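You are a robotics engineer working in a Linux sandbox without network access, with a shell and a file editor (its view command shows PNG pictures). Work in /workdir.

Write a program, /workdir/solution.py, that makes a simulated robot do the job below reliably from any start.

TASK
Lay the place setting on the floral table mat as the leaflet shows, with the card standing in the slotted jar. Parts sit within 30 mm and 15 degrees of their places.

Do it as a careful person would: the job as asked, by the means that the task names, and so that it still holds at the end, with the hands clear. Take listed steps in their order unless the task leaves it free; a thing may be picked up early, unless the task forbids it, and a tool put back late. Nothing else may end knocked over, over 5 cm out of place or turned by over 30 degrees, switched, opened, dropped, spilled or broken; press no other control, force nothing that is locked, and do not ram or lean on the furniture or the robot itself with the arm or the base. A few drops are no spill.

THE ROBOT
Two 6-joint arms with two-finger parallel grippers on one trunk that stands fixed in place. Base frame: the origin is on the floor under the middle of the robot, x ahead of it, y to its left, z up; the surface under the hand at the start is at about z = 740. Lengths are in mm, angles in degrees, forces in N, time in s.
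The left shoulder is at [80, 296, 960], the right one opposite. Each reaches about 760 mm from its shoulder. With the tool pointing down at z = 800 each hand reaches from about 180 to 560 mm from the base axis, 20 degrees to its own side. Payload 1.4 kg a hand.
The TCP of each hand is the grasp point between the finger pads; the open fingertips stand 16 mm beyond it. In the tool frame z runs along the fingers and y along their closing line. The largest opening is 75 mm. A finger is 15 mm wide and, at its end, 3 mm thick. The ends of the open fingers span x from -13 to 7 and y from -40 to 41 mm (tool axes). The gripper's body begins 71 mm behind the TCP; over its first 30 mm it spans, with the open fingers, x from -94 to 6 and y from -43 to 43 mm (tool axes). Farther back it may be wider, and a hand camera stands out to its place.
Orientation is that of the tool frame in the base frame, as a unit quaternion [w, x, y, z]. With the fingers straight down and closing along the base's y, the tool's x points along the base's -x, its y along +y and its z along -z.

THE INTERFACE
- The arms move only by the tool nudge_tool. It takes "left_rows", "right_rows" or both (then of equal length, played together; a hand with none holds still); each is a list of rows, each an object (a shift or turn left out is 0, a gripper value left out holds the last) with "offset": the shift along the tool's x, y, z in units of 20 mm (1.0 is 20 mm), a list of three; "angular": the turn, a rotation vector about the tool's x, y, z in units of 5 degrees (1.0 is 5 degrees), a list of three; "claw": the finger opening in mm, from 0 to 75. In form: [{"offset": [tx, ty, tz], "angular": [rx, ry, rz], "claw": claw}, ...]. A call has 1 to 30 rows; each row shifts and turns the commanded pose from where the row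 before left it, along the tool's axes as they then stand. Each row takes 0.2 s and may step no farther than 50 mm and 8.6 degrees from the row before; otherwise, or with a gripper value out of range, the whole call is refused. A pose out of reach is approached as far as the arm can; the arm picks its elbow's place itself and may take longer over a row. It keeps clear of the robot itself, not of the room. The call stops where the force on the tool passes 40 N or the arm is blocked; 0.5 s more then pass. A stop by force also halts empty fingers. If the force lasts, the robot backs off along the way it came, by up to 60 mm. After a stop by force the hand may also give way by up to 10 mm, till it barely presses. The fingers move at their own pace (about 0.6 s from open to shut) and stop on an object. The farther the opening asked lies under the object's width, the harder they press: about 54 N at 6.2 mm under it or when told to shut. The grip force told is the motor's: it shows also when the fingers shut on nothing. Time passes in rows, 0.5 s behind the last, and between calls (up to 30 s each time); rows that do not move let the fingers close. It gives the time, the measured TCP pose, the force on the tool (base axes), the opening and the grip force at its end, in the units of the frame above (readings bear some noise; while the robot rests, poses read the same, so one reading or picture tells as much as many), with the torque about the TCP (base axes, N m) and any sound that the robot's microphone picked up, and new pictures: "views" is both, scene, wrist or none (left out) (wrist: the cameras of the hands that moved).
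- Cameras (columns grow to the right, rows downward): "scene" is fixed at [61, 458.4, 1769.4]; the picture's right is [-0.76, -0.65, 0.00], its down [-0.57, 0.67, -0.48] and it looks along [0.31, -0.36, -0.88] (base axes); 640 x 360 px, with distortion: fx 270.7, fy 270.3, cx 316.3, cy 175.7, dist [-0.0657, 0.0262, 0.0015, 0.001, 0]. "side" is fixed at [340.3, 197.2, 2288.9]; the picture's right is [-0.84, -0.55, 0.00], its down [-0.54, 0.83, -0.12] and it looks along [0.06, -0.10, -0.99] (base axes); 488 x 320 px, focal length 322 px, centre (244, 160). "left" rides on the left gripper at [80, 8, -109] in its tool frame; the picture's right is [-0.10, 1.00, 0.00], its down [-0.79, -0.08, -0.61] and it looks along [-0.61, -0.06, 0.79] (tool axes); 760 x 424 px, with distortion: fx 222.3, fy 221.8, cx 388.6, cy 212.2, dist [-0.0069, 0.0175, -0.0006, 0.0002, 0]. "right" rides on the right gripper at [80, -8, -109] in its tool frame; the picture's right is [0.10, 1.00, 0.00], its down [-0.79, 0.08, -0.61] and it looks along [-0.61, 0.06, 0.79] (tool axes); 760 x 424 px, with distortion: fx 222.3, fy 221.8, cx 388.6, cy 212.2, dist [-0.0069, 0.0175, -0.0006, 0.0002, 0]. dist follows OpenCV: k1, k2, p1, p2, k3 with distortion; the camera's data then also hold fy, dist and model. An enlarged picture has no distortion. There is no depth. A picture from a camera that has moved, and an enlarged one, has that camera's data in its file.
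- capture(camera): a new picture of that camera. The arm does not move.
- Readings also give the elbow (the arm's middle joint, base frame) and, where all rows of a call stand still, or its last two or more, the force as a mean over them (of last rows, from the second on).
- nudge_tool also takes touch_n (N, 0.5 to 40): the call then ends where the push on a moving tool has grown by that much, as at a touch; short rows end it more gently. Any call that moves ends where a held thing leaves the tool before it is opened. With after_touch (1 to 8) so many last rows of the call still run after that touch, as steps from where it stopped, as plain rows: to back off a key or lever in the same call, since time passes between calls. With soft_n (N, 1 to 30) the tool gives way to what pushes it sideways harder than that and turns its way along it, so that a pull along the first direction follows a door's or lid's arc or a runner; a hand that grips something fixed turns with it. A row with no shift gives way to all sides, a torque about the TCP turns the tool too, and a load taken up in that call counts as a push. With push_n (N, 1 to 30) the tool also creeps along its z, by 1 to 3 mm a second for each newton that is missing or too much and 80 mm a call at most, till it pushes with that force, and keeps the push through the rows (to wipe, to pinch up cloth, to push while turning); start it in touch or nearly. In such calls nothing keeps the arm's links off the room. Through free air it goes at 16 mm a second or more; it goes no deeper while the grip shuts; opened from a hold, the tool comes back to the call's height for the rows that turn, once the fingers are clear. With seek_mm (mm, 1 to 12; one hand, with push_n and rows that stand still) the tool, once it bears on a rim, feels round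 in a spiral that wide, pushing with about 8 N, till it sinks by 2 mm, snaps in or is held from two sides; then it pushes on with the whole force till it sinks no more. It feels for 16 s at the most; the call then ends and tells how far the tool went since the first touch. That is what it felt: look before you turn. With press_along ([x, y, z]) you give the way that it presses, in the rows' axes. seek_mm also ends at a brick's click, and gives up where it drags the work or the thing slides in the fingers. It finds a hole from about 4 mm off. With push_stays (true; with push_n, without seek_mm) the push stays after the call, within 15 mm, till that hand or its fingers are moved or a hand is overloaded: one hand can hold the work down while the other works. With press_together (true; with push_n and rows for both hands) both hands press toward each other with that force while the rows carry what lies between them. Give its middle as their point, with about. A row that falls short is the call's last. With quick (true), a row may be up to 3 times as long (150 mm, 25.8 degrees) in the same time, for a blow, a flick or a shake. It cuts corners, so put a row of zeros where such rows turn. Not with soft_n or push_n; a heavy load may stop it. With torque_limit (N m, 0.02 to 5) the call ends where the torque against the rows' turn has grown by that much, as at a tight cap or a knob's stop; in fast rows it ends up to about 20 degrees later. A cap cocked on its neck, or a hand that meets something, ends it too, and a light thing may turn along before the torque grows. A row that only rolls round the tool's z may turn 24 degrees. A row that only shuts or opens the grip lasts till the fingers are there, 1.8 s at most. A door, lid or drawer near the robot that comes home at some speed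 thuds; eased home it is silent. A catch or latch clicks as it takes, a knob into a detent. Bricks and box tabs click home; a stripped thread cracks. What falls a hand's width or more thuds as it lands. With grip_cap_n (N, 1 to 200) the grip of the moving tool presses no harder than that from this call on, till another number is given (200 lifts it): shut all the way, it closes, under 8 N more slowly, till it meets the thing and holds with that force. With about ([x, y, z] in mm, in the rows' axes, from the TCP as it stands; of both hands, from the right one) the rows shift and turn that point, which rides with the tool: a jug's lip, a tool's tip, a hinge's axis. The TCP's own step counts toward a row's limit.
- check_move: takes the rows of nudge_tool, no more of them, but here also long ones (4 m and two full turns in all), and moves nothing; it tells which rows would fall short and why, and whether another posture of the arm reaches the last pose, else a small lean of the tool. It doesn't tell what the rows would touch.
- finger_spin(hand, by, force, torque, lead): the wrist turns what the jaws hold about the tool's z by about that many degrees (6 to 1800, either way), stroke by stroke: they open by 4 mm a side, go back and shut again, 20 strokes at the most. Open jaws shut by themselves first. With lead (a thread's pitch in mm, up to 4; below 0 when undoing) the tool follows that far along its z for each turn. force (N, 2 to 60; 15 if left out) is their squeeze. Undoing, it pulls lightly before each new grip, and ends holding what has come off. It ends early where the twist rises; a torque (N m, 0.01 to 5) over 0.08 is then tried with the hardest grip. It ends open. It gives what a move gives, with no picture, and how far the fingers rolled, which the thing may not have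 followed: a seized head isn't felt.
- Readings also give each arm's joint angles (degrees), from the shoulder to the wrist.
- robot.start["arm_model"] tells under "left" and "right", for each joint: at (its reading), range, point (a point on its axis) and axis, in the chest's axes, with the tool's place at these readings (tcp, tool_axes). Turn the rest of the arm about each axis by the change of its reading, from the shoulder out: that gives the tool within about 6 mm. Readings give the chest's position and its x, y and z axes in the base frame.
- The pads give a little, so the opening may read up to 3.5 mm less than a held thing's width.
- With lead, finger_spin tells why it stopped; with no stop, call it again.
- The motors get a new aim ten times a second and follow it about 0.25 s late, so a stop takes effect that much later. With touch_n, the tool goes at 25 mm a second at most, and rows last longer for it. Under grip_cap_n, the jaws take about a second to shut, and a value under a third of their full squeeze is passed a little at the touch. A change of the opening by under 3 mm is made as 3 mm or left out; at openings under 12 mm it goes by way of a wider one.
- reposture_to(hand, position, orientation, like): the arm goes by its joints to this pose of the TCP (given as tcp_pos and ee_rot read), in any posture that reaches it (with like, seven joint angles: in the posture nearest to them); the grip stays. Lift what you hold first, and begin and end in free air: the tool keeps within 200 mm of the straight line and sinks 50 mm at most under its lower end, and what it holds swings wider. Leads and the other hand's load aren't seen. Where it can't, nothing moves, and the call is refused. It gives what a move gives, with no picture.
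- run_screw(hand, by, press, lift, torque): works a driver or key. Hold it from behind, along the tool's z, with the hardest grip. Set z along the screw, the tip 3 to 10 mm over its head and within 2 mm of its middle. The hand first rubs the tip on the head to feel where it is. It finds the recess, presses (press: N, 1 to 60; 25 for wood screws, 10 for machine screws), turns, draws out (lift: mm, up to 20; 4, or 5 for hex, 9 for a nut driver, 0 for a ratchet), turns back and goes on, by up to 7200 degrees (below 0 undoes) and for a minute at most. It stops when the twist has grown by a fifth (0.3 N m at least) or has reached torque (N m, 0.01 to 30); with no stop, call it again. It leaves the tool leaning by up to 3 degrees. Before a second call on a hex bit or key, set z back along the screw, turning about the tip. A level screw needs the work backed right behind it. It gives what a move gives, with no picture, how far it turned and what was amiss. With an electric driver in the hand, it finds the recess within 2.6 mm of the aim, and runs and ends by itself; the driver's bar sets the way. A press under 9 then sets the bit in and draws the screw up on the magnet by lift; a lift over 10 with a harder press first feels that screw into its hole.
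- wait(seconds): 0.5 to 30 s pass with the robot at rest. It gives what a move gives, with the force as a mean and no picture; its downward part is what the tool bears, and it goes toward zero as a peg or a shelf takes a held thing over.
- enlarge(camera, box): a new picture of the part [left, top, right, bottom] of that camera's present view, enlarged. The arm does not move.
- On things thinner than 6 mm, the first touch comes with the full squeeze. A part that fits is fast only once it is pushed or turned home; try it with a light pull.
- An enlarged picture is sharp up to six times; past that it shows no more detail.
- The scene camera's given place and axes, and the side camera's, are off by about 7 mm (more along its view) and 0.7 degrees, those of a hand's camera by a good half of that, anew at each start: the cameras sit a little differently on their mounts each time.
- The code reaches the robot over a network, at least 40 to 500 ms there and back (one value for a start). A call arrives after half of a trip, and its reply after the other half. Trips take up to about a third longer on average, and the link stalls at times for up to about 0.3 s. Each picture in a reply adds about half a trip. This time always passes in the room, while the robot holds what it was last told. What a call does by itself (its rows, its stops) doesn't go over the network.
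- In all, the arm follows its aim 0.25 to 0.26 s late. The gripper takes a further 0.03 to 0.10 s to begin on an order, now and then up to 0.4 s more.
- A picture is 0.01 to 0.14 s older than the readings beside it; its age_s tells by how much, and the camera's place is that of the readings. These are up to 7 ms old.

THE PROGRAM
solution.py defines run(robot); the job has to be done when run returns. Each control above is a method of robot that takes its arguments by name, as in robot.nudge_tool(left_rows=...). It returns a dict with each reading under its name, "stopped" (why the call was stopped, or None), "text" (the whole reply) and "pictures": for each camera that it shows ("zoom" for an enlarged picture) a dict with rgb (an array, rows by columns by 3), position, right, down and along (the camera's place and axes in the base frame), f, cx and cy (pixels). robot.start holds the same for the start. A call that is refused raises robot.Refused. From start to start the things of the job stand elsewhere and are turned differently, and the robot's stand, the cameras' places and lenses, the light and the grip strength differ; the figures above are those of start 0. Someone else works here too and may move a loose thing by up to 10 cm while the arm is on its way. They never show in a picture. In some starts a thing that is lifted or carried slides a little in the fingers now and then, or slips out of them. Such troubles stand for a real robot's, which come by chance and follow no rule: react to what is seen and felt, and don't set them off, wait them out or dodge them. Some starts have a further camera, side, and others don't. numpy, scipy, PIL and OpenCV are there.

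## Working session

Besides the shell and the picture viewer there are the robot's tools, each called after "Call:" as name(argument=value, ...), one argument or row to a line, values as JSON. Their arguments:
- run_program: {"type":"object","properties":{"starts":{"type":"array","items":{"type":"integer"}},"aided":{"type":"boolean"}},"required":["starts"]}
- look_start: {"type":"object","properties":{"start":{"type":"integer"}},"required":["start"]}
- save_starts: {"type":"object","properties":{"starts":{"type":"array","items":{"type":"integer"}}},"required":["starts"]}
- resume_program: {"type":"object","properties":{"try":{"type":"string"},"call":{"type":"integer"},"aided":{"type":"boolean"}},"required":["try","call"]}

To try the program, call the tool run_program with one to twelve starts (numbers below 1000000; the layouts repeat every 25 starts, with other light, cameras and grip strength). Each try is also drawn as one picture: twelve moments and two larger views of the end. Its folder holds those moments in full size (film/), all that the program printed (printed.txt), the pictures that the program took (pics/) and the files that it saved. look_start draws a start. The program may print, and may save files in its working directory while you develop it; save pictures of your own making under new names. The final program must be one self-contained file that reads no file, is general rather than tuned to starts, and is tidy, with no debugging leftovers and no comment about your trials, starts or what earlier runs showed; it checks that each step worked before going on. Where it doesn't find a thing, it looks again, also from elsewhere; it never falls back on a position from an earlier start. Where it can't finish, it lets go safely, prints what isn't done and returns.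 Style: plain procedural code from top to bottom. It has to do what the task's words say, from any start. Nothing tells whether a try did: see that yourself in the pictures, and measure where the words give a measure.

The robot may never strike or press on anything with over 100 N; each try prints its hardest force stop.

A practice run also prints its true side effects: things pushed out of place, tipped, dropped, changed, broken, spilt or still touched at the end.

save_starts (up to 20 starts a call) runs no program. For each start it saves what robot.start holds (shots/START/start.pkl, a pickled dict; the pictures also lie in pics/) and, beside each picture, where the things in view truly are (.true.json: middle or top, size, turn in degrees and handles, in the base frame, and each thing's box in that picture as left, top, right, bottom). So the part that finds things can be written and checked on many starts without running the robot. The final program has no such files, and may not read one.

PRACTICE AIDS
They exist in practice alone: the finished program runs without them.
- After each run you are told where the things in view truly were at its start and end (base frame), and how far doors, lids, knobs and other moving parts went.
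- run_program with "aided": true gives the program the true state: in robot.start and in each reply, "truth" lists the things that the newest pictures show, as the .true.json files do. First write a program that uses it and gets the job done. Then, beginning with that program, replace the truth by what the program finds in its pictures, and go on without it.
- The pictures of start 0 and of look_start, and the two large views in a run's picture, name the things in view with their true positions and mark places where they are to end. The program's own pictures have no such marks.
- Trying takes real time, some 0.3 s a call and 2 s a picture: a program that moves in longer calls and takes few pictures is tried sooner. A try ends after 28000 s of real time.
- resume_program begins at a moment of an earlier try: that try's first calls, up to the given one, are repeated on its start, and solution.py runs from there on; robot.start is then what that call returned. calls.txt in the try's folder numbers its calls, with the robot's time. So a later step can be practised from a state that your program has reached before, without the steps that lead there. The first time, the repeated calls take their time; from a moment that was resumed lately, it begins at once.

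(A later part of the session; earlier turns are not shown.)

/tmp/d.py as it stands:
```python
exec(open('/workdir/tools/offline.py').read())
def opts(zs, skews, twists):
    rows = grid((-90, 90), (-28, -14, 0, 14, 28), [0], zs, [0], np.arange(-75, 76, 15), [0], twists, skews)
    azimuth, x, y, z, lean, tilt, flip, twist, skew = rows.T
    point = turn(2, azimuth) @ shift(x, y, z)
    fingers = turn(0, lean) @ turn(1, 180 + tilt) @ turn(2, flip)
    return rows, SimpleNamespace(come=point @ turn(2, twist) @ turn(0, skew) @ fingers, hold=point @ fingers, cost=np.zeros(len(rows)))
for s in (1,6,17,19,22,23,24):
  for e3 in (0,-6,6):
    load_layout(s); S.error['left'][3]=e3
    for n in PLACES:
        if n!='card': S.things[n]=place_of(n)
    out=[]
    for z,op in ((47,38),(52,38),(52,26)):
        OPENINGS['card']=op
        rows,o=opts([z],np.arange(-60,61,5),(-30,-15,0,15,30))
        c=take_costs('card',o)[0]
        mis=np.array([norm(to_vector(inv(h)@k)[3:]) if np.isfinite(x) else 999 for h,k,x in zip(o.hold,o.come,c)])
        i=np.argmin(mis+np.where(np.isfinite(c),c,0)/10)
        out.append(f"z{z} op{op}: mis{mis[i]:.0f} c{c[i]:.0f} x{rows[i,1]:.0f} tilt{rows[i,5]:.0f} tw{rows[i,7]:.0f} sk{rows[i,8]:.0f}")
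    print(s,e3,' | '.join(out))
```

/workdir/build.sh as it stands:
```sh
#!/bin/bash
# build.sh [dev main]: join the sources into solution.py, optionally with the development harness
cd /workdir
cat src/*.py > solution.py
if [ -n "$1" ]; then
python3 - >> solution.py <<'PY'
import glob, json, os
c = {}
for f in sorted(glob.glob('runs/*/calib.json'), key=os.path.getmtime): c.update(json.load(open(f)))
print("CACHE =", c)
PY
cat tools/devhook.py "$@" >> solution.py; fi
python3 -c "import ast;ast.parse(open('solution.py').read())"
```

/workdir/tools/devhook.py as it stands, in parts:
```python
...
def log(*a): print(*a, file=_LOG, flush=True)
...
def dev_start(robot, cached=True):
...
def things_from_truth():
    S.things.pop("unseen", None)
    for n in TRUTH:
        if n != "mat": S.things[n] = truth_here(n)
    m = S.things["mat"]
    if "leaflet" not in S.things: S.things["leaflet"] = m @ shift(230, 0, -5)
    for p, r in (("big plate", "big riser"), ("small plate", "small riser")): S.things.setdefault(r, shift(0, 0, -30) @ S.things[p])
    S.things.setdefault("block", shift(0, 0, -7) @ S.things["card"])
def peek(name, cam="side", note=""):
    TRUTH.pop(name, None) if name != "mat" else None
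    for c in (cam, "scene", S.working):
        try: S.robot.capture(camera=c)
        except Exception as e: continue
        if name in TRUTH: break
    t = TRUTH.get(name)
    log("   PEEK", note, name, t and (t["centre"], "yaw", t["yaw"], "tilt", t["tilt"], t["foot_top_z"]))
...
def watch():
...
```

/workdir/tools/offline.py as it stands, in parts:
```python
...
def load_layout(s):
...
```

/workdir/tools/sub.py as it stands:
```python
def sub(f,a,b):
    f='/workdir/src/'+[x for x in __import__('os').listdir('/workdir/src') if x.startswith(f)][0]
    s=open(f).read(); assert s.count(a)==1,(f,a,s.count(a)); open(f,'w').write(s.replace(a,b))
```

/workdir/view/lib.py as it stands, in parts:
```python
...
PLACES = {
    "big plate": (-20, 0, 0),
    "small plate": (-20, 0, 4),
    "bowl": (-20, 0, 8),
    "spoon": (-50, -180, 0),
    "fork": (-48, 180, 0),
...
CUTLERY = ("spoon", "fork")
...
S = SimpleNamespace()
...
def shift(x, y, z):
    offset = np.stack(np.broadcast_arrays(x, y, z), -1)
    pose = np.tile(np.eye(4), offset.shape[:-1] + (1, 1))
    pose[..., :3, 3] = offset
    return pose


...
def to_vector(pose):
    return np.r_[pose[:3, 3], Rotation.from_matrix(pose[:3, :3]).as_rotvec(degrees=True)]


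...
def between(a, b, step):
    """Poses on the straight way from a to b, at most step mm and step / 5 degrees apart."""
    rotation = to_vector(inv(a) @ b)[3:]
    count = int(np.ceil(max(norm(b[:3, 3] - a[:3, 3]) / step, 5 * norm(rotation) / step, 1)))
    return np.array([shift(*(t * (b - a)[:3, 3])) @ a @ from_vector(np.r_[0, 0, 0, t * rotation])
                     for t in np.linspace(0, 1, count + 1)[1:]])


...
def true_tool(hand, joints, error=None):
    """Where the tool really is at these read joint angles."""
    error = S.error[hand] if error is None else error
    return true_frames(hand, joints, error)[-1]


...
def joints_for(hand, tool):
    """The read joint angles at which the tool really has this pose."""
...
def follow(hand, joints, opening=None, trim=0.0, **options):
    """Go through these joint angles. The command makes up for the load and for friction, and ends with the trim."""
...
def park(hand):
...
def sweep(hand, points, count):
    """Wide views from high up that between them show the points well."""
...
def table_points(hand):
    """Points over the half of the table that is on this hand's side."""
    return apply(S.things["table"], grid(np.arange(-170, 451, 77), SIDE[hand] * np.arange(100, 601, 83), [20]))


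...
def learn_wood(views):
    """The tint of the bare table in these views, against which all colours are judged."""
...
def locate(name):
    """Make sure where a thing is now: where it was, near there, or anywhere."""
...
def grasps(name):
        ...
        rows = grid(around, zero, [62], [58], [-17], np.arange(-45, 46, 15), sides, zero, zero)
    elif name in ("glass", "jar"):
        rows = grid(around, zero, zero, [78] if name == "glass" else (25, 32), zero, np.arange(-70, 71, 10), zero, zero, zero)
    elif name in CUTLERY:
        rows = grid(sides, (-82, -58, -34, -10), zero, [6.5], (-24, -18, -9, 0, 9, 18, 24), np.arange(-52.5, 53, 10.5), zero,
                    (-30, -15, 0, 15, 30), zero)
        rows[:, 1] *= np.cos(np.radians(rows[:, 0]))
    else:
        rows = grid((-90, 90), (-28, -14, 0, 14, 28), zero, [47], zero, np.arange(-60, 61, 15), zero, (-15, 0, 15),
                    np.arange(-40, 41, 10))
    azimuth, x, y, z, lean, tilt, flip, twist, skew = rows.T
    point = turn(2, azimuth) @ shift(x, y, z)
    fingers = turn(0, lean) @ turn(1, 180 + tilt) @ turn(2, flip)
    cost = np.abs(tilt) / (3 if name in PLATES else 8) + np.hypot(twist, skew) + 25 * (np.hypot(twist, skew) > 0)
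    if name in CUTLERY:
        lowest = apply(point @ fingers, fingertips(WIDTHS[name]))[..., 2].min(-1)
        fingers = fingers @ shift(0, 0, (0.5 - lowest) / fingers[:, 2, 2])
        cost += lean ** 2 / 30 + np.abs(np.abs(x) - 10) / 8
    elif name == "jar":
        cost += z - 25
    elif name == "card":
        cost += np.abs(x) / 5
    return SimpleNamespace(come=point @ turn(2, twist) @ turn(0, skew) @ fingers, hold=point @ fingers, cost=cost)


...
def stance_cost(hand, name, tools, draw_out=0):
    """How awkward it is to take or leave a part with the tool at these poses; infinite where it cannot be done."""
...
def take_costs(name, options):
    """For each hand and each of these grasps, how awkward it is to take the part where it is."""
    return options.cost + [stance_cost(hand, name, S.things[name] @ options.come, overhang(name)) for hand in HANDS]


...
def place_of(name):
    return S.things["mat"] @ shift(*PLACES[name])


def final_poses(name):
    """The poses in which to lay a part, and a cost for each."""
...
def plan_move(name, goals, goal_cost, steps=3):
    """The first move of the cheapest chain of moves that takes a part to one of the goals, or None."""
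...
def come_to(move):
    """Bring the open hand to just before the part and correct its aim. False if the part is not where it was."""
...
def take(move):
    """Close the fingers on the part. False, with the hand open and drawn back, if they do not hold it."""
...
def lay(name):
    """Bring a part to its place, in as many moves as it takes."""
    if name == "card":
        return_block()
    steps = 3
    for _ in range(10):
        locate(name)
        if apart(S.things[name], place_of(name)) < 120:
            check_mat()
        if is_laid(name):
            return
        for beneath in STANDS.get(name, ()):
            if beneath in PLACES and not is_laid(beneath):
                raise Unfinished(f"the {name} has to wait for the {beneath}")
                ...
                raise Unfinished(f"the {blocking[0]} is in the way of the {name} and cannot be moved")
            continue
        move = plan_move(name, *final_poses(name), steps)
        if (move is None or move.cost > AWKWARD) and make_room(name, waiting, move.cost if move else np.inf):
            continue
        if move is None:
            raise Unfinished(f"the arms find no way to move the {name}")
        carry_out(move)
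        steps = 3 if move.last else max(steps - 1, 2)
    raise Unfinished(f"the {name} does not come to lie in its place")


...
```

```bash
cd /workdir; cat > /tmp/d2.py <<'EOF'
exec(open('/tmp/d.py').read().split('for s in')[0])
for s in (1,6,17,19,22,23,24):
  for e3 in (0,-6):
    load_layout(s); S.error['left'][3]=e3
    for n in PLACES:
        if n!='card': S.things[n]=place_of(n)
    rows,o=opts([47],np.arange(-60,61,5),(-30,-15,0,15,30))
    c=take_costs('card',o)[0]
    ok=np.isfinite(c); L=final_poses('card')[0][0]@o.hold
    c2=np.full(len(c),np.inf); c2[ok]=stance_cost('left','card',L[ok])
    mis=np.array([norm(to_vector(inv(h)@k)[3:]) if np.isfinite(x) else 999 for h,k,x in zip(o.hold,o.come,c)])
    for tot in (c,c+c2):
        i=np.argmin(mis+np.where(np.isfinite(tot),tot,1e4)/10)
        print(s,e3,f"mis{mis[i]:.0f} c{c[i]:.0f} {c2[i]:.0f} az{rows[i,0]:.0f} x{rows[i,1]:.0f} tilt{rows[i,5]:.0f} tw{rows[i,7]:.0f} sk{rows[i,8]:.0f}",joints_for('left',S.things['card']@o.come[i]).round(),joints_for('left',L[i]).round(), 'cam z',(L[i]@shift(80,0,-109))[2,3].round())
EOF
python3 /tmp/d2.py
```

```text
1 0 mis21 c0 inf az90 x28 tilt-60 tw-15 sk-15 [-18.  76.  42.  23. -51. -61.] [ -30.   87.   14.  121.  -48. -139.] cam z 807.0
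1 0 mis29 c12 0 az-90 x28 tilt-30 tw15 sk25 [-9. 75. 33. 45. 29. 86.] [-19.  57.  57.  55.  29.  68.] cam z 876.0
1 -6 mis29 c13 inf az90 x14 tilt-60 tw-15 sk-25 [-18.  80.  37.  23. -49. -65.] [ -30.   93.    2.  133.  -48. -138.] cam z 807.0
1 -6 mis42 c5 0 az-90 x28 tilt-60 tw30 sk30 [-3. 76. 45. 20. 53. 72.] [-10.  61.  61.  48.  59.  71.] cam z 807.0
6 0 mis20 c2 0 az-90 x-28 tilt-15 tw0 sk20 [ 7. 69. 42. 49. 16. 92.] [-7. 41. 84. 53. 15. 83.] cam z 907.0
6 0 mis20 c2 0 az-90 x-28 tilt-15 tw0 sk20 [ 7. 69. 42. 49. 16. 92.] [-7. 41. 84. 53. 15. 83.] cam z 907.0
6 -6 mis29 c0 2 az-90 x0 tilt-45 tw15 sk25 [11. 68. 51. 34. 41. 79.] [ 1. 49. 76. 62. 45. 91.] cam z 843.0
6 -6 mis29 c0 0 az-90 x14 tilt-45 tw15 sk25 [ 9. 68. 53. 32. 40. 77.] [-1. 49. 77. 60. 45. 89.] cam z 843.0
17 0 mis29 c10 inf az90 x0 tilt-45 tw-15 sk-25 [-12.  74.  41.  28. -37. -72.] [ -27.   65.   47.   93.  -39. -125.] cam z 843.0
17 0 mis30 c12 11 az90 x-28 tilt-15 tw0 sk-30 [ -8.  76.  33.  40. -12. -86.] [ -20.   49.   70.   66.  -14. -111.] cam z 907.0
17 -6 mis38 c13 inf az90 x-14 tilt-45 tw-15 sk-35 [-12.  77.  40.  24. -35. -74.] [ -27.   88.    1.  122.  -39. -126.] cam z 843.0
17 -6 mis43 c7 0 az-90 x28 tilt-30 tw15 sk40 [-6. 74. 44. 25. 25. 84.] [-14.  48.  73.  56.  29.  74.] cam z 876.0
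19 0 mis20 c0 11 az90 x-28 tilt-15 tw0 sk-20 [ -4.  68.  45.  48. -15. -91.] [ -20.   49.   70.   66.  -14. -111.] cam z 907.0
19 0 mis20 c3 0 az-90 x-28 tilt-15 tw0 sk20 [ 2. 69. 42. 50. 17. 95.] [-13.  43.  82.  52.  15.  76.] cam z 907.0
19 -6 mis25 c29 inf az90 x28 tilt-45 tw-15 sk-20 [ -5.  73.  41.  42. -40. -75.] [ -23.   77.   23.  107.  -41. -120.] cam z 843.0
19 -6 mis29 c0 0 az-90 x28 tilt-45 tw15 sk25 [ 3. 68. 52. 33. 41. 79.] [-9. 48. 79. 51. 45. 77.] cam z 843.0
22 0 mis0 c0 inf az90 x-28 tilt-60 tw0 sk0 [-13.  71.  49.  30. -55. -55.] [ -35.   87.   14.  124.  -45. -144.] cam z 807.0
22 0 mis29 c3 10 az90 x-28 tilt0 tw15 sk-25 [  5.  71.  41.  44.   9. -70.] [ -19.   62.   47.   71.    0. -109.] cam z 931.0
22 -6 mis10 c2 inf az90 x-28 tilt-60 tw0 sk-10 [-11.  72.  49.  27. -51. -56.] [ -33.   92.    3.  134.  -46. -142.] cam z 807.0
22 -6 mis50 c7 3 az-90 x28 tilt-45 tw30 sk40 [  8.  69.  55.  31.  51. 102.] [-14.  63.  51.  59.  44.  71.] cam z 843.0
23 0 mis36 c21 0 az-90 x0 tilt-60 tw30 sk20 [-2. 82. 32. 20. 47. 58.] [-13.  54.  75.  30.  58.  65.] cam z 807.0
23 0 mis36 c21 0 az-90 x0 tilt-60 tw30 sk20 [-2. 82. 32. 20. 47. 58.] [-13.  54.  75.  30.  58.  65.] cam z 807.0
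23 -6 mis50 c7 8 az-90 x14 tilt-45 tw30 sk40 [-8. 77. 43. 12. 23. 66.] [-17.  65.  47.  58.  43.  66.] cam z 843.0
23 -6 mis50 c9 0 az-90 x-14 tilt-60 tw30 sk40 [-2. 81. 42.  4. 43. 67.] [-11.  61.  61.  46.  59.  69.] cam z 807.0
24 0 mis10 c4 0 az-90 x-28 tilt-60 tw0 sk10 [ 5. 77. 38. 32. 54. 63.] [-4. 55. 71. 47. 60. 83.] cam z 807.0
24 0 mis10 c4 0 az-90 x-28 tilt-60 tw0 sk10 [ 5. 77. 38. 32. 54. 63.] [-4. 55. 71. 47. 60. 83.] cam z 807.0
24 -6 mis18 c1 5 az-90 x-28 tilt-60 tw15 sk10 [ 3. 73. 49. 16. 43. 43.] [-3. 63. 56. 61. 60. 83.] cam z 807.0
24 -6 mis18 c5 1 az-90 x-14 tilt-60 tw15 sk10 [ 2. 75. 46. 17. 42. 42.] [-5. 62. 58. 57. 60. 80.] cam z 807.0
```

```bash
cd /workdir; cat > /tmp/e.py <<'EOF'
exec(open('/workdir/tools/sub.py').read())
sub('60','''zero, (-15, 0, 15),
                    np.arange(-40, 41, 10))''','''zero,
                    (-24, -12, 0, 12, 24), np.arange(-49, 50, 7))''')
sub('60','''        cost += np.abs(x) / 5
''','''        cost += np.abs(x) / 8
''')
EOF
python3 /tmp/e.py; cat > tools/main_card.py <<'EOF'
@guarded
def run(robot):
    global set_fingers
    dev_start(robot); things_from_truth(); watch()
    S.wood["left"] = S.wood["right"] = learn_wood(sweep("left", table_points("left"), 2))
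    _set = set_fingers
    def set_fingers(hand, opening, **k):
        r = _set(hand, opening, **k)
        if S.tag2: peek("card", note=f"fingers {opening}"); peek("block")
        return r
    S.tag2 = False
    for name in ("jar", "card"):
        S.tag2 = name == "card"
        try: lay(name)
        except Unfinished as e: log(e)
    park("left"); peek("card"); peek("block")
EOF
./build.sh tools/main_card.py
```

```text
(no output)
```

Call:
run_program(
  starts=[51,67,72,73,6,24],
  aided=true,
)

```text
start 51: the program ran to its end; ended at 267 s after 99 calls; force stops 0; side effects: none; picture: runs/024_start51/film.png
truly, at the start (base frame, mm): blue-rimmed plate middle [329.0, 330.0, 780.0], turned -61.0 degrees; small lattice plate middle [289.0, -454.0, 780.0], turned -111.0 degrees; blue floral bowl middle [541.0, -349.0, 774.0], turned -22.0 degrees; bamboo fork middle [784.0, 195.0, 746.0], turned -57.0 degrees; bamboo spoon middle [568.0, 407.0, 764.0], turned -8.0 degrees; green glass middle [708.0, -473.0, 790.0], turned -43.0 degrees; slotted jar middle [581.0, 233.0, 761.0], turned -110.0 degrees; green-edged card middle [687.0, 182.0, 774.0], turned -111.0 degrees; floral table mat middle [416.0, -50.0, 742.0], turned -90.0 degrees; plate riser middle [289.0, -454.0, 755.0], turned -111.0 degrees; cutlery rest middle [600.0, 418.0, 749.0], turned -88.0 degrees
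truly, at the end (base frame, mm): blue-rimmed plate middle [329.0, 330.0, 780.0], turned -61.0 degrees; small lattice plate middle [289.0, -454.0, 780.0], turned -111.0 degrees; blue floral bowl middle [541.0, -349.0, 774.0], turned -22.0 degrees; bamboo fork middle [828.0, 185.0, 746.0], turned -20.0 degrees; bamboo spoon middle [568.0, 407.0, 764.0], turned -8.0 degrees; green glass middle [708.0, -473.0, 790.0], turned -43.0 degrees; slotted jar middle [536.0, 121.0, 766.0], turned -89.0 degrees; green-edged card middle [536.0, 124.0, 802.0], turned -89.0 degrees; cutlery rest middle [600.0, 418.0, 749.0], turned -88.0 degrees

start 67: the program ran to its end; ended at 283 s after 106 calls; force stops 0; side effects: none; picture: runs/024_start67/film.png
truly, at the start (base frame, mm): blue-rimmed plate middle [277.0, 394.0, 780.0], turned -77.0 degrees; small lattice plate middle [254.0, -368.0, 780.0], turned -97.0 degrees; blue floral bowl middle [494.0, -313.0, 774.0], turned 89.0 degrees; bamboo fork middle [512.0, 453.0, 764.0], turned 179.0 degrees; bamboo spoon middle [566.0, 453.0, 764.0], turned 179.0 degrees; green glass middle [493.0, -451.0, 790.0], turned -36.0 degrees; slotted jar middle [540.0, 316.0, 761.0], turned -176.0 degrees; green-edged card middle [710.0, 232.0, 774.0], turned -103.0 degrees; plate riser middle [277.0, 394.0, 755.0], turned -77.0 degrees; plate riser middle [254.0, -368.0, 755.0], turned -97.0 degrees; cutlery rest middle [539.0, 450.0, 749.0], turned -91.0 degrees; floral table mat middle [366.0, 0.0, 742.0], turned -90.0 degrees
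truly, at the end (base frame, mm): blue-rimmed plate middle [277.0, 394.0, 780.0], turned -77.0 degrees; small lattice plate middle [254.0, -368.0, 780.0], turned -97.0 degrees; blue floral bowl middle [494.0, -313.0, 774.0], turned 89.0 degrees; bamboo fork middle [512.0, 453.0, 764.0], turned 179.0 degrees; bamboo spoon middle [566.0, 453.0, 764.0], turned 179.0 degrees; green glass middle [493.0, -451.0, 790.0], turned -36.0 degrees; slotted jar middle [492.0, 169.0, 766.0], turned -92.0 degrees; green-edged card middle [493.0, 170.0, 802.0], turned -92.0 degrees; plate riser middle [254.0, -368.0, 755.0], turned -97.0 degrees; cutlery rest middle [539.0, 450.0, 749.0], turned -91.0 degrees

start 72: the program ran to its end; ended at 668 s after 223 calls; force stops 0; side effects: none; picture: runs/024_start72/film.png
truly, at the start (base frame, mm): blue-rimmed plate middle [301.0, 375.0, 780.0], turned -97.0 degrees; small lattice plate middle [291.0, -425.0, 780.0], turned -98.0 degrees; blue floral bowl middle [576.0, -366.0, 774.0], turned -178.0 degrees; bamboo fork middle [782.0, 326.0, 746.0], turned -61.0 degrees; bamboo spoon middle [569.0, 373.0, 764.0], turned 176.0 degrees; green glass middle [636.0, -517.0, 790.0], turned 128.0 degrees; slotted jar middle [578.0, 230.0, 761.0], turned -74.0 degrees; green-edged card middle [675.0, 308.0, 774.0], turned -122.0 degrees; plate riser middle [301.0, 375.0, 755.0], turned -97.0 degrees; floral table mat middle [416.0, -50.0, 742.0], turned -90.0 degrees; cutlery rest middle [542.0, 371.0, 749.0], turned -94.0 degrees; card block middle [675.0, 308.0, 750.0], turned -122.0 degrees; plate riser middle [291.0, -425.0, 755.0], turned -98.0 degrees
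truly, at the end (base frame, mm): blue-rimmed plate middle [301.0, 375.0, 780.0], turned -97.0 degrees; small lattice plate middle [291.0, -425.0, 780.0], turned -98.0 degrees; blue floral bowl middle [576.0, -366.0, 774.0], turned -178.0 degrees; bamboo fork middle [782.0, 326.0, 746.0], turned -61.0 degrees; bamboo spoon middle [569.0, 373.0, 764.0], turned 176.0 degrees; green glass middle [636.0, -517.0, 790.0], turned 128.0 degrees; slotted jar middle [541.0, 118.0, 766.0], turned -90.0 degrees; green-edged card middle [498.0, 142.0, 746.0], turned -110.0 degrees; plate riser middle [291.0, -425.0, 755.0], turned -98.0 degrees; plate riser middle [301.0, 375.0, 755.0], turned -97.0 degrees; cutlery rest middle [542.0, 371.0, 749.0], turned -94.0 degrees

start 73: the program ran to its end; ended at 479 s after 162 calls; force stops 0; side effects: none; picture: runs/024_start73/film.png
truly, at the start (base frame, mm): blue-rimmed plate middle [302.0, 308.0, 780.0], turned -91.0 degrees; small lattice plate middle [318.0, -443.0, 780.0], turned -80.0 degrees; blue floral bowl middle [593.0, -451.0, 774.0], turned -95.0 degrees; bamboo fork middle [706.0, 396.0, 750.0], turned 97.0 degrees; bamboo spoon middle [458.0, 85.0, 751.0], turned -116.0 degrees; green glass middle [729.0, -523.0, 790.0], turned 128.0 degrees; slotted jar middle [500.0, 271.0, 761.0], turned -100.0 degrees; green-edged card middle [725.0, 185.0, 774.0], turned -99.0 degrees; floral table mat middle [416.0, -100.0, 742.0], turned -90.0 degrees; plate riser middle [318.0, -443.0, 755.0], turned -80.0 degrees; place setting leaflet middle [722.0, -101.0, 873.0], turned -87.0 degrees
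truly, at the end (base frame, mm): blue-rimmed plate middle [302.0, 308.0, 780.0], turned -91.0 degrees; small lattice plate middle [318.0, -443.0, 780.0], turned -80.0 degrees; blue floral bowl middle [593.0, -451.0, 774.0], turned -95.0 degrees; bamboo fork middle [706.0, 396.0, 750.0], turned 97.0 degrees; bamboo spoon middle [341.0, 102.0, 751.0], turned -90.0 degrees; green glass middle [729.0, -523.0, 790.0], turned 128.0 degrees; slotted jar middle [535.0, 72.0, 766.0], turned -90.0 degrees; green-edged card middle [535.0, 78.0, 802.0], turned -90.0 degrees; plate riser middle [318.0, -443.0, 755.0], turned -80.0 degrees; floral table mat middle [416.0, -100.0, 742.0], turned -90.0 degrees

start 6: the program ran to its end; ended at 294 s after 96 calls; force stops 0; side effects: none; picture: runs/024_start6/film.png
truly, at the start (base frame, mm): blue-rimmed plate middle [298.0, 384.0, 780.0], turned -118.0 degrees; small lattice plate middle [298.0, -300.0, 780.0], turned -85.0 degrees; blue floral bowl middle [497.0, -302.0, 774.0], turned 177.0 degrees; bamboo fork middle [589.0, 510.0, 764.0], turned -164.0 degrees; bamboo spoon middle [660.0, 565.0, 754.0], turned -173.0 degrees; green glass middle [349.0, -480.0, 790.0], turned 44.0 degrees; slotted jar middle [535.0, 337.0, 761.0], turned -109.0 degrees; green-edged card middle [658.0, 340.0, 774.0], turned -85.0 degrees; plate riser middle [298.0, -300.0, 755.0], turned -85.0 degrees; floral table mat middle [366.0, 50.0, 742.0], turned -90.0 degrees; card block middle [658.0, 340.0, 750.0], turned -85.0 degrees; cutlery rest middle [616.0, 515.0, 749.0], turned -74.0 degrees
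truly, at the end (base frame, mm): blue-rimmed plate middle [298.0, 384.0, 780.0], turned -118.0 degrees; small lattice plate middle [298.0, -300.0, 780.0], turned -85.0 degrees; blue floral bowl middle [497.0, -302.0, 774.0], turned 177.0 degrees; bamboo fork middle [589.0, 510.0, 764.0], turned -164.0 degrees; bamboo spoon middle [660.0, 565.0, 754.0], turned -173.0 degrees; green glass middle [349.0, -480.0, 790.0], turned 44.0 degrees; slotted jar middle [488.0, 225.0, 766.0], turned -87.0 degrees; green-edged card middle [487.0, 221.0, 802.0], turned -87.0 degrees; plate riser middle [298.0, -300.0, 755.0], turned -85.0 degrees

start 24: the program ran to its end; ended at 525 s after 156 calls; force stops 0; side effects: none; picture: runs/024_start24/film.png
truly, at the start (base frame, mm): blue-rimmed plate middle [301.0, 342.0, 780.0], turned -92.0 degrees; small lattice plate middle [325.0, -451.0, 780.0], turned -78.0 degrees; blue floral bowl middle [553.0, -415.0, 774.0], turned 101.0 degrees; bamboo fork middle [512.0, 119.0, 751.0], turned -93.0 degrees; bamboo spoon middle [715.0, 383.0, 749.0], turned -85.0 degrees; green glass middle [621.0, -581.0, 790.0], turned 61.0 degrees; slotted jar middle [486.0, 225.0, 761.0], turned -86.0 degrees; green-edged card middle [695.0, 220.0, 774.0], turned -69.0 degrees; floral table mat middle [416.0, -50.0, 742.0], turned -90.0 degrees; plate riser middle [325.0, -451.0, 755.0], turned -78.0 degrees
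truly, at the end (base frame, mm): blue-rimmed plate middle [301.0, 342.0, 780.0], turned -92.0 degrees; small lattice plate middle [325.0, -451.0, 780.0], turned -78.0 degrees; blue floral bowl middle [553.0, -415.0, 774.0], turned 101.0 degrees; bamboo fork middle [390.0, 149.0, 751.0], turned -90.0 degrees; bamboo spoon middle [715.0, 383.0, 749.0], turned -85.0 degrees; green glass middle [621.0, -581.0, 790.0], turned 61.0 degrees; slotted jar middle [538.0, 119.0, 766.0], turned -91.0 degrees; green-edged card middle [538.0, 124.0, 802.0], turned -91.0 degrees; cutlery rest middle [595.0, 409.0, 749.0], turned -105.0 degrees
```

```bash
cd /workdir; for s in 51 67 72 73 6 24; do echo "== $s"; grep -v '^#' runs/024_start$s/log.txt | cut -c1-190 | awk '/gauge|^left/{print; next} /lay.*jar DONE/{f=1} f' | head -48; done
```

```text
== 51
left [ 0.3  0.3  0.2  1.1  1.3 -0.2  0.1  0.8 -1.6  0.2 -1.2  0.  -3.6 -0.6  1.3  0.2 -0.4  0.   0.   0.   0.2  0.6]
gauge [-0.5 -0.4  0.   0.   0.   0.1]
lay @66 jar DONE off [-2.  1.  0.  2.] (7s)
search @70 card v2 0.74 seen1.0 [687 183 746 -22] err[1 0 0] yaw-1 next[0.26] (2s)
plan_move @70 card        l c  63 last q[-13  70  43  37  13  88]->[-23  60  49  63  13  65] mis30 at[  0. -14.  47.] out0 (25s)
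glance @74 card 0.65 seen1.0 moved[ 1. -7.] [689 176 746 -24] err[ 3 -7  0] yaw-3 (0s)
   PEEK fingers 0 card ([696.0, 180.0, 781.0], 'yaw', -99.0, 'tilt', 28, [757.0, 806.0])
   PEEK  block ([708.0, 178.0, 757.0], 'yaw', -99.0, 'tilt', 25, [740.0, 775.0])
take @79 card True width 0.4 (0s)
glance @82 jar 0.58 seen1.0 moved[ 2. -1.] [536 121 745   1] err[ 1 -1  0] yaw-0 (0s)
slot_card @85 True (0s)
   PEEK fingers 38 card ([536.0, 124.0, 802.0], 'yaw', -89.0, 'tilt', 0, [775.0, 830.0])
   PEEK  block ([688.0, 201.0, 750.0], 'yaw', -82.0, 'tilt', 0, [740.0, 760.0])
search @93 card v2 0.73 seen1.0 [534 124 776   1] err[-1  0  1] yaw-0 next[0.24] (2s)
glance @94 mat 0.47 seen0.3 moved[-0. -1.] [416 -50 745   0] err[ 0 -1  0] yaw-1 (0s)
lay @94 card DONE off [-1.  4.  1.  1.] (33s)
   PEEK  card ([536.0, 124.0, 802.0], 'yaw', -89.0, 'tilt', 0, [775.0, 830.0])
   PEEK  block None
== 67
left [ 0.2  0.3  0.2 -5.9  0.8 -0.3 -0.1  0.3  1.6 -0.  -1.3  0.  -2.3  0.4  4.5 -0.3 -0.1 -0.   0.1  0.1  0.1  0.7]
gauge [ 0.9  0.2  0.   0.   0.  -0. ]
lay @63 jar DONE off [ 1.  2.  0. -1.] (7s)
search @67 card v2 0.78 seen1.0 [707 234 747 -13] err[-4  2  0] yaw-0 next[0.26] (2s)
plan_move @67 card        l c  78 last q[-7 73 46 24 11 86]->[-16  50  68  64  14  75] mis44 at[ 0.  0. 47.] out0 (30s)
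glance @71 card 0.63 seen1.0 moved[ 5. -1.] [712 232 747 -17] err[1 1 0] yaw-4 (0s)
   PEEK fingers 0 card ([736.0, 230.0, 784.0], 'yaw', -90.0, 'tilt', 44, [763.0, 806.0])
   PEEK  block ([758.0, 231.0, 761.0], 'yaw', -92.0, 'tilt', 42, [740.0, 782.0])
take @78 card True width 0.4 (0s)
glance @81 jar 0.58 seen1.0 moved[ 5. -1.] [493 171 745  -2] err[1 1 0] yaw-0 (0s)
slot_card @92 True (1s)
   PEEK fingers 38 card ([493.0, 170.0, 802.0], 'yaw', -92.0, 'tilt', 1, [775.0, 830.0])
   PEEK  block ([732.0, 234.0, 750.0], 'yaw', -92.0, 'tilt', 0, [740.0, 760.0])
search @100 card v2 0.65 seen1.0 [494 169 771  -2] err[ 0 -1 -3] yaw0 tilt1 next[0.24] (2s)
glance @101 mat 0.64 seen0.4 moved[-1. -1.] [366  -1 745   0] err[-1 -1  0] yaw0 (0s)
lay @101 card DONE off [ 7. -1. -4. -2.] (38s)
   PEEK  card ([493.0, 170.0, 802.0], 'yaw', -92.0, 'tilt', 1, [775.0, 830.0])
   PEEK  block None
== 72
left [-0.1  0.6  0.2  5.  -0.4  3.6 -0.8 -0.3 -1.3  0.1 -1.1 -0.  -2.4  2.9  1.8 -0.7 -0.1  0.   0.   0.   0.5  1.3]
gauge [ 3.9 -3.8  0.   0.   0.   0.2]
lay @71 jar DONE off [ 0. -3.  0. -1.] (7s)
search @75 card v2 0.60 seen1.0 [673 308 747 -32] err[-6  2  0] yaw0 next[0.19] (2s)
plan_move @75 card        l c  35 via [449. 247. -30.] q[-10  67  56  19 -53 -56]->[-27  36 116  18 -59 -88] mis0 at[ 0.  0. 47.] out0 (17s)
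glance @80 card none (0s)
   PEEK fingers 0 card ([675.0, 308.0, 775.0], 'yaw', -122.0, 'tilt', 1, [747.0, 802.0])
   PEEK  block ([675.0, 308.0, 750.0], 'yaw', -122.0, 'tilt', 0, [740.0, 760.0])
take @85 card True width 0.6 (0s)
glance @87 jar none (0s)
search @91 jar v2 0.55 seen1.0 [544 121 745  -1] err[-1  5  0] yaw-2 next[] (1s)
slot_card @121 True (5s)
   PEEK fingers 38 card ([498.0, 142.0, 746.0], 'yaw', -110.0, 'tilt', 90, [745.0, 746.0])
   PEEK  block ([675.0, 307.0, 750.0], 'yaw', -122.0, 'tilt', 0, [740.0, 760.0])
search @131 card v2 NONE (2s)
search @138 card v3 0.20 seen1.0 [547 -36 747  71] err[  45 -175   28] yaw-90 tilt90 next[0.16] (3s)
search @159 card v8 -0.03 seen0.8 [ 525 -364  747   -3] err[  23 -504   28] yaw17 tilt90 next[0.28, 0.35] (5s)
search @164 card v2 NONE (2s)
search @190 card v8 0.50 seen1.0 [554 148 747   0] err[53  9 28] yaw19 tilt90 next[0.4, 0.25] (4s)
search @195 card v2 0.22 seen1.0 [550 142 747  -2] err[48  2 28] yaw18 tilt90 next[] (3s)
search @200 card v2 0.21 seen1.0 [ 288 -238  747    0] err[-213 -378   28] yaw20 tilt90 next[] (3s)
the card is not to be found
   PEEK  card ([498.0, 142.0, 746.0], 'yaw', -110.0, 'tilt', 90, [745.0, 746.0])
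   PEEK  block None
== 73
left [ 0.1  0.3  0.2  2.4 -0.7 -1.9 -0.6  1.1 -0.9  0.1 -1.1  0.  -0.1 -0.1  1.4 -0.2 -0.1 -0.   0.   0.1  0.2  0.5]
gauge [1.3 1.3 0.  0.  0.  0.3]
lay @128 jar DONE off [-6.  7.  0. -1.] (87s)
search @132 card v2 0.70 seen1.0 [726 191 746  -9] err[0 2 0] yaw-0 next[0.25, 0.19] (3s)
plan_move @132 card        l c  71 last q[-7 73 43 22 25 83]->[-21  54  61  50  29  69] mis37 at[ 0.  0. 47.] out0 (51s)
glance @136 card 0.49 seen1.0 moved[  3. -13.] [729 178 746 -13] err[  3 -12   0] yaw-5 (0s)
   PEEK fingers 0 card ([740.0, 184.0, 780.0], 'yaw', -88.0, 'tilt', 35, [756.0, 803.0])
   PEEK  block ([754.0, 184.0, 759.0], 'yaw', -87.0, 'tilt', 33, [740.0, 778.0])
take @141 card True width 0.6 (0s)
glance @145 jar 0.53 seen1.0 moved[ 3. -5.] [534  76 745   0] err[ 1 -1  0] yaw1 (0s)
slot_card @148 True (0s)
   PEEK fingers 38 card ([535.0, 78.0, 802.0], 'yaw', -90.0, 'tilt', 0, [775.0, 830.0])
   PEEK  block ([744.0, 225.0, 750.0], 'yaw', -77.0, 'tilt', 0, [740.0, 760.0])
search @156 card v2 0.65 seen1.0 [533  79 777   0] err[-3 -3  2] yaw-0 next[] (2s)
glance @157 mat 0.73 seen0.5 moved[ 0. -0.] [418 -97 745   1] err[0 0 0] yaw1 (0s)
lay @157 card DONE off [-4.  5.  2. -0.] (62s)
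   PEEK  card ([535.0, 78.0, 802.0], 'yaw', -90.0, 'tilt', 0, [775.0, 830.0])
   PEEK  block None
== 6
left [ 0.2  0.2  0.2 -2.6 -0.4  0.7  0.1  0.9  1.   0.1 -1.2  0.   2.8 -2.   0.4  0.1  0.3  0.   0.   0.   0.1  0.5]
gauge [1.5 2.6 0.  0.  0.  0.1]
lay @65 jar DONE off [2. 6. 0. 0.] (8s)
search @69 card v2 0.77 seen1.0 [663 345 747   5] err[4 1 0] yaw-0 next[0.28] (2s)
plan_move @69 card        l c  55 last q[  8  66  53  36   2 -88]->[ -4  45  80  58   1 -94] mis28 at[ 0.  0. 47.] out0 (31s)
glance @72 card 0.74 seen1.0 moved[-3.  4.] [660 348 747   7] err[1 5 0] yaw2 (0s)
   PEEK fingers 0 card ([668.0, 340.0, 780.0], 'yaw', -85.0, 'tilt', 28, [755.0, 805.0])
   PEEK  block ([679.0, 341.0, 758.0], 'yaw', -85.0, 'tilt', 25, [740.0, 775.0])
take @77 card True width 0.7 (0s)
glance @80 jar 0.67 seen1.0 moved[-1.  1.] [488 230 745   3] err[-1  2  0] yaw3 (0s)
slot_card @82 True (0s)
   PEEK fingers 38 card ([487.0, 221.0, 802.0], 'yaw', -87.0, 'tilt', 0, [775.0, 830.0])
   PEEK  block ([666.0, 339.0, 750.0], 'yaw', -85.0, 'tilt', 0, [740.0, 760.0])
search @90 card v2 0.68 seen1.0 [489 224 776   3] err[0 0 1] yaw-0 next[0.33, 0.17] (2s)
glance @91 mat 0.52 seen0.3 moved[-1.  1.] [367  54 745   0] err[-1  1  0] yaw0 (0s)
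lay @91 card DONE off [1. 1. 1. 3.] (40s)
   PEEK  card ([487.0, 221.0, 802.0], 'yaw', -87.0, 'tilt', 0, [775.0, 830.0])
   PEEK  block None
== 24
left [-0.   0.2  0.1 -1.5  1.1  5.4 -0.3 -2.5 -0.5  0.2 -1.2 -0.  -1.7  1.8  7.1 -0.4 -0.1  0.   0.   0.   0.2  0.4]
gauge [-2.5 -1.2  0.   0.   0.  -0.1]
lay @110 jar DONE off [ 2. -2.  0. -1.] (76s)
search @114 card v2 0.68 seen1.0 [700 217 746  20] err[7 0 0] yaw-1 next[0.26] (2s)
plan_move @114 card        l c  55 last q[ 0 71 45 28 30 48]->[-8 56 63 56 44 75] mis18 at[-0. 28. 47.] out0 (31s)
glance @116 card 0.22 seen0.3 moved[-2. -4.] [698 214 746  19] err[ 5 -4  0] yaw-2 (1s)
come_to @116 FAILED (1s)
search @120 card v2 0.73 seen1.0 [698 216 746  21] err[ 5 -1  0] yaw0 next[0.24, 0.24] (2s)
plan_move @120 card        l c  54 last q[-2 72 44 28 28 45]->[-10  56  63  54  44  73] mis18 at[-0. 14. 47.] out0 (34s)
glance @122 card 0.31 seen0.4 moved[ 1. -4.] [699 212 746  19] err[ 7 -5  0] yaw-2 (0s)
   PEEK fingers 0 card ([703.0, 224.0, 777.0], 'yaw', -57.0, 'tilt', 13, [750.0, 804.0])
   PEEK  block ([708.0, 227.0, 753.0], 'yaw', -57.0, 'tilt', 10, [740.0, 767.0])
take @128 card True width 0.5 (0s)
glance @131 jar 0.41 seen1.0 moved[ 2. -1.] [538 114 745  -1] err[ 3 -2  0] yaw-1 (0s)
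slot_card @142 True (1s)
   PEEK fingers 38 card ([538.0, 124.0, 802.0], 'yaw', -91.0, 'tilt', 0, [775.0, 830.0])
   PEEK  block ([685.0, 209.0, 750.0], 'yaw', -71.0, 'tilt', 0, [740.0, 760.0])
search @150 card v2 0.71 seen1.0 [536 120 776  -1] err[ 0 -2  2] yaw-0 next[0.4, 0.19] (3s)
glance @151 mat 0.82 seen0.5 moved[ 0. -0.] [414 -52 745   0] err[0 0 0] yaw0 (0s)
lay @151 card DONE off [ 2.  2.  1. -1.] (81s)
   PEEK  card ([538.0, 124.0, 802.0], 'yaw', -91.0, 'tilt', 0, [775.0, 830.0])
   PEEK  block None
```

```bash
cd /workdir; grep -A12 "glance @136" runs/024_start73/log.txt | cut -c1-220; cat > /tmp/e.py <<'EOF'
exec(open('/workdir/tools/sub.py').read())
sub('90','''    steps = 3
    for _ in range(10):''','''    most = steps = 1 if name == "card" else 3
    for _ in range(10):''')
sub('90','''steps = 3 if move.last else''','''steps = most if move.last else''')
EOF
python3 /tmp/e.py; cat > tools/main_card2.py <<'EOF'
@guarded
def run(robot):
    dev_start(robot); things_from_truth(); watch()
    S.wood["left"] = S.wood["right"] = learn_wood(sweep("left", table_points("left"), 2))
    S.things["jar"] = place_of("jar")
    for n in CUTLERY: S.things[n] = place_of(n)
    locate("card")
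    move = plan_move("card", *final_poses("card"), 1)
    come_to(move); take(move); peek("card"); peek("block")
    hand = move.hand
    for j in joints_for(hand, between(true_tool(hand, S.aim[hand]), move.lifted, 7)):
        follow(hand, j[None]); peek("card"); peek("block")
    for j in move.way[:12].reshape(-1, 2, 6):
        follow(hand, j); peek("card"); peek("block")
EOF
./build.sh tools/main_card2.py
```

```text
glance @136 card 0.49 seen1.0 moved[  3. -13.] [729 178 746 -13] err[  3 -12   0] yaw-5 (0s)
#137 t434 l n2 [705.4 199.9 824.7] miss [ 0.5  0.6 -0.6] q [-7. 62. 56. 20. 25. 83.] F [-6.2, 1.0, -0.4] op 37.8 0.1   
#138 t436 l n6 [729.  178.9 793. ] miss [ 0.6  0.8 -0.3] q [-8. 75. 38. 24. 24. 82.] F [3.9, 0.6, 0.0] op 37.8 0.0   
#139 t437 l n1 [730.5 179.1 793.6] miss [2.1 1.  0.3] q [-8. 75. 38. 24. 24. 82.] F [-0.5, 0.4, 0.3] op 0.6 53.9   
#140 capture {'camera': 'side'}
   PEEK fingers 0 card ([740.0, 184.0, 780.0], 'yaw', -88.0, 'tilt', 35, [756.0, 803.0])
#141 capture {'camera': 'side'}
   PEEK  block ([754.0, 184.0, 759.0], 'yaw', -87.0, 'tilt', 33, [740.0, 778.0])
take @141 card True width 0.6 (0s)
#142 t445 l n30 [506.9  94.3 961.2] miss [-24.2  13.2 114.3] q [-20.  46.  45.  76.  29.  70.] F [0.4, 0.4, 0.1] op 0.6 54.1   
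#143 t447 l n7 [532.3  81.7 846.9] miss [ 1.1  0.6 -0.1] q [-21.  53.  58.  55.  29.  69.] F [3.1, -0.6, 0.1] op 0.6 54.3   
#144 t448 l n3 [509.3  84.1 847.1] miss [3.2 2.7 0.2] q [-21.  47.  69.  50.  29.  68.] F [4.7, -1.0, -0.5] op 0.6 53.9   
#145 enlarge {'camera': 'left', 'box': [267, 0, 579, 174]}
```

Call:
run_program(
  starts=[73],
  aided=true,
)

```text
start 73: the program ran to its end; ended at 66 s after 52 calls; force stops 0; side effects: lay card is still touched; picture: runs/025_start73/film.png
truly, at the start (base frame, mm): blue-rimmed plate middle [302.0, 308.0, 780.0], turned -91.0 degrees; small lattice plate middle [318.0, -443.0, 780.0], turned -80.0 degrees; blue floral bowl middle [593.0, -451.0, 774.0], turned -95.0 degrees; bamboo fork middle [706.0, 396.0, 750.0], turned 97.0 degrees; bamboo spoon middle [458.0, 85.0, 751.0], turned -116.0 degrees; green glass middle [729.0, -523.0, 790.0], turned 128.0 degrees; slotted jar middle [500.0, 271.0, 761.0], turned -100.0 degrees; green-edged card middle [725.0, 185.0, 774.0], turned -99.0 degrees; floral table mat middle [416.0, -100.0, 742.0], turned -90.0 degrees; plate riser middle [318.0, -443.0, 755.0], turned -80.0 degrees; place setting leaflet middle [722.0, -101.0, 873.0], turned -87.0 degrees
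truly, at the end (base frame, mm): blue-rimmed plate middle [302.0, 308.0, 780.0], turned -91.0 degrees; small lattice plate middle [318.0, -443.0, 780.0], turned -80.0 degrees; blue floral bowl middle [593.0, -451.0, 774.0], turned -95.0 degrees; bamboo fork middle [706.0, 396.0, 750.0], turned 97.0 degrees; bamboo spoon middle [458.0, 85.0, 751.0], turned -116.0 degrees; green glass middle [729.0, -523.0, 790.0], turned 128.0 degrees; green-edged card middle [661.0, 170.0, 915.0], turned -90.0 degrees; card block middle [747.0, 219.0, 750.0], turned -70.0 degrees; cutlery rest middle [633.0, 358.0, 749.0], turned -82.0 degrees; place setting leaflet middle [722.0, -101.0, 873.0], turned -87.0 degrees; floral table mat middle [416.0, -100.0, 742.0], turned -90.0 degrees
```

```bash
cd /workdir; grep -A60 "^plan_move" runs/025_start73/log.txt | grep -v capture | cut -c1-160
```

```text
plan_move @10 card        l c  73 last q[-7 73 41 24 26 84]->[-21  56  58  51  29  67] mis37 at[ 0.  0. 47.] out0 (2s)
#11 t40 l n30 [702.5 213.4 825.2] miss [ 0.   0.5 -0.1] q [-5. 62. 57. 21. 27. 86.] F [0.1, 0.3, -0.3] op 38.1 0.1   
#12 t41 l n2 [702.5 213.3 825.1] miss [ 0.   0.4 -0.2] q [-5. 62. 57. 21. 27. 86.] F [-0.5, -0.6, 1.0] op 38.1 0.1   
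#13 enlarge {'camera': 'left', 'box': [203, 38, 553, 234]}
glance @13 card 0.50 seen1.0 moved[  3. -12.] [728 178 746 -13] err[  2 -12   0] yaw-5 (1s)
#14 t43 l n2 [703.7 200.5 824.6] miss [-1.2  0.1 -0.6] q [-6. 62. 56. 21. 26. 85.] F [-1.8, 0.9, -1.3] op 38.1 0.0   
#15 t45 l n6 [726.8 179.6 790.7] miss [-0.9  1.2 -2.6] q [-8. 75. 38. 25. 25. 83.] F [-4.9, 0.3, 0.9] op 38.1 0.0   
#16 t46 l n2 [728.7 178.9 795.5] miss [0.9 0.5 2.1] q [-8. 76. 36. 27. 26. 83.] F [-1.8, 0.4, 0.1] op 38.1 0.0   
#17 t47 l n1 [732.4 178.  802.4] miss [ 4.7 -0.4  9.1] q [-8. 76. 35. 26. 26. 84.] F [-2.2, -0.6, 0.5] op 0.3 54.5   
take @17 card True width 0.3 (0s)
   PEEK  card ([747.0, 183.0, 782.0], 'yaw', -90.0, 'tilt', 36, [759.0, 805.0])
   PEEK  block ([764.0, 182.0, 759.0], 'yaw', -89.0, 'tilt', 33, [740.0, 778.0])
#20 t49 l n1 [730.1 181.2 802.9] miss [5.9 0.4 5.6] q [-8. 74. 40. 24. 26. 84.] F [6.0, -1.0, -1.9] op 0.3 54.4   
   PEEK  card ([744.0, 183.0, 783.0], 'yaw', -90.0, 'tilt', 36, [760.0, 806.0])
   PEEK  block ([762.0, 182.0, 760.0], 'yaw', -89.0, 'tilt', 36, [740.0, 780.0])
#23 t50 l n1 [725.5 183.1 806.3] miss [ 4.6 -0.2  4.8] q [-8. 71. 43. 23. 26. 84.] F [7.0, 0.0, -0.9] op 0.3 53.7   
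   PEEK  card ([739.0, 184.0, 785.0], 'yaw', -90.0, 'tilt', 36, [762.0, 807.0])
   PEEK  block ([757.0, 183.0, 760.0], 'yaw', -89.0, 'tilt', 36, [740.0, 780.0])
#26 t52 l n1 [720.9 183.6 807.7] miss [ 3.3 -2.1  2.1] q [-8. 69. 46. 22. 26. 84.] F [8.4, -0.3, -1.0] op 0.3 53.9   
   PEEK  card ([734.0, 186.0, 786.0], 'yaw', -90.0, 'tilt', 36, [763.0, 809.0])
   PEEK  block ([753.0, 185.0, 758.0], 'yaw', -89.0, 'tilt', 28, [740.0, 776.0])
#29 t53 l n1 [714.9 188.2 807.9] miss [ 0.6  0.1 -1.8] q [-7. 68. 49. 22. 26. 84.] F [5.6, -0.3, -2.4] op 0.3 54.0   
   PEEK  card ([728.0, 190.0, 786.0], 'yaw', -89.0, 'tilt', 35, [763.0, 809.0])
   PEEK  block ([746.0, 189.0, 758.0], 'yaw', -89.0, 'tilt', 26, [740.0, 776.0])
#32 t55 l n1 [710.9 190.5 810.3] miss [ 0.  -0.1 -3.5] q [-7. 66. 51. 21. 26. 84.] F [2.0, -0.5, -0.7] op 0.3 54.0   
   PEEK  card ([724.0, 192.0, 788.0], 'yaw', -89.0, 'tilt', 34, [765.0, 812.0])
   PEEK  block ([743.0, 192.0, 758.0], 'yaw', -88.0, 'tilt', 24, [740.0, 777.0])
#35 t57 l n2 [705.  191.2 823.4] miss [-3.4  0.2 -8.4] q [-7. 64. 52. 23. 26. 84.] F [-4.8, -0.5, 0.0] op 0.3 54.0   
   PEEK  card ([718.0, 193.0, 802.0], 'yaw', -89.0, 'tilt', 34, [779.0, 826.0])
   PEEK  block ([738.0, 195.0, 765.0], 'yaw', -85.0, 'tilt', 24, [740.0, 791.0])
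#38 t58 l n2 [699.2 192.6 875.4] miss [-0.7 -0.   0.7] q [-7. 58. 53. 28. 26. 84.] F [-2.6, -0.2, -0.1] op 0.3 54.0   
   PEEK  card ([713.0, 195.0, 855.0], 'yaw', -89.0, 'tilt', 35, [831.0, 878.0])
   PEEK  block ([747.0, 219.0, 750.0], 'yaw', -70.0, 'tilt', 0, [740.0, 760.0])
#41 t60 l n2 [687.2 196.1 917.3] miss [-0.3  1.5  0.6] q [-7. 52. 53. 33. 26. 84.] F [5.9, -0.8, 0.1] op 0.3 54.1   
   PEEK  card ([701.0, 198.0, 895.0], 'yaw', -89.0, 'tilt', 35, [872.0, 918.0])
   PEEK  block ([747.0, 219.0, 750.0], 'yaw', -70.0, 'tilt', 0, [740.0, 760.0])
#44 t62 l n2 [680.8 196.4 932.4] miss [-0.5  0.9 -1.3] q [-7. 50. 54. 35. 26. 84.] F [-0.3, 0.1, -0.5] op 0.3 53.6   
   PEEK  card ([695.0, 199.0, 912.0], 'yaw', -89.0, 'tilt', 35, [888.0, 935.0])
   PEEK  block ([747.0, 219.0, 750.0], 'yaw', -70.0, 'tilt', 0, [740.0, 760.0])
#47 t64 l n2 [672.5 186.7 933.4] miss [-0.5 -0.2 -0.7] q [-8. 50. 53. 37. 26. 83.] F [1.5, -1.2, 0.2] op 0.3 54.4   
```

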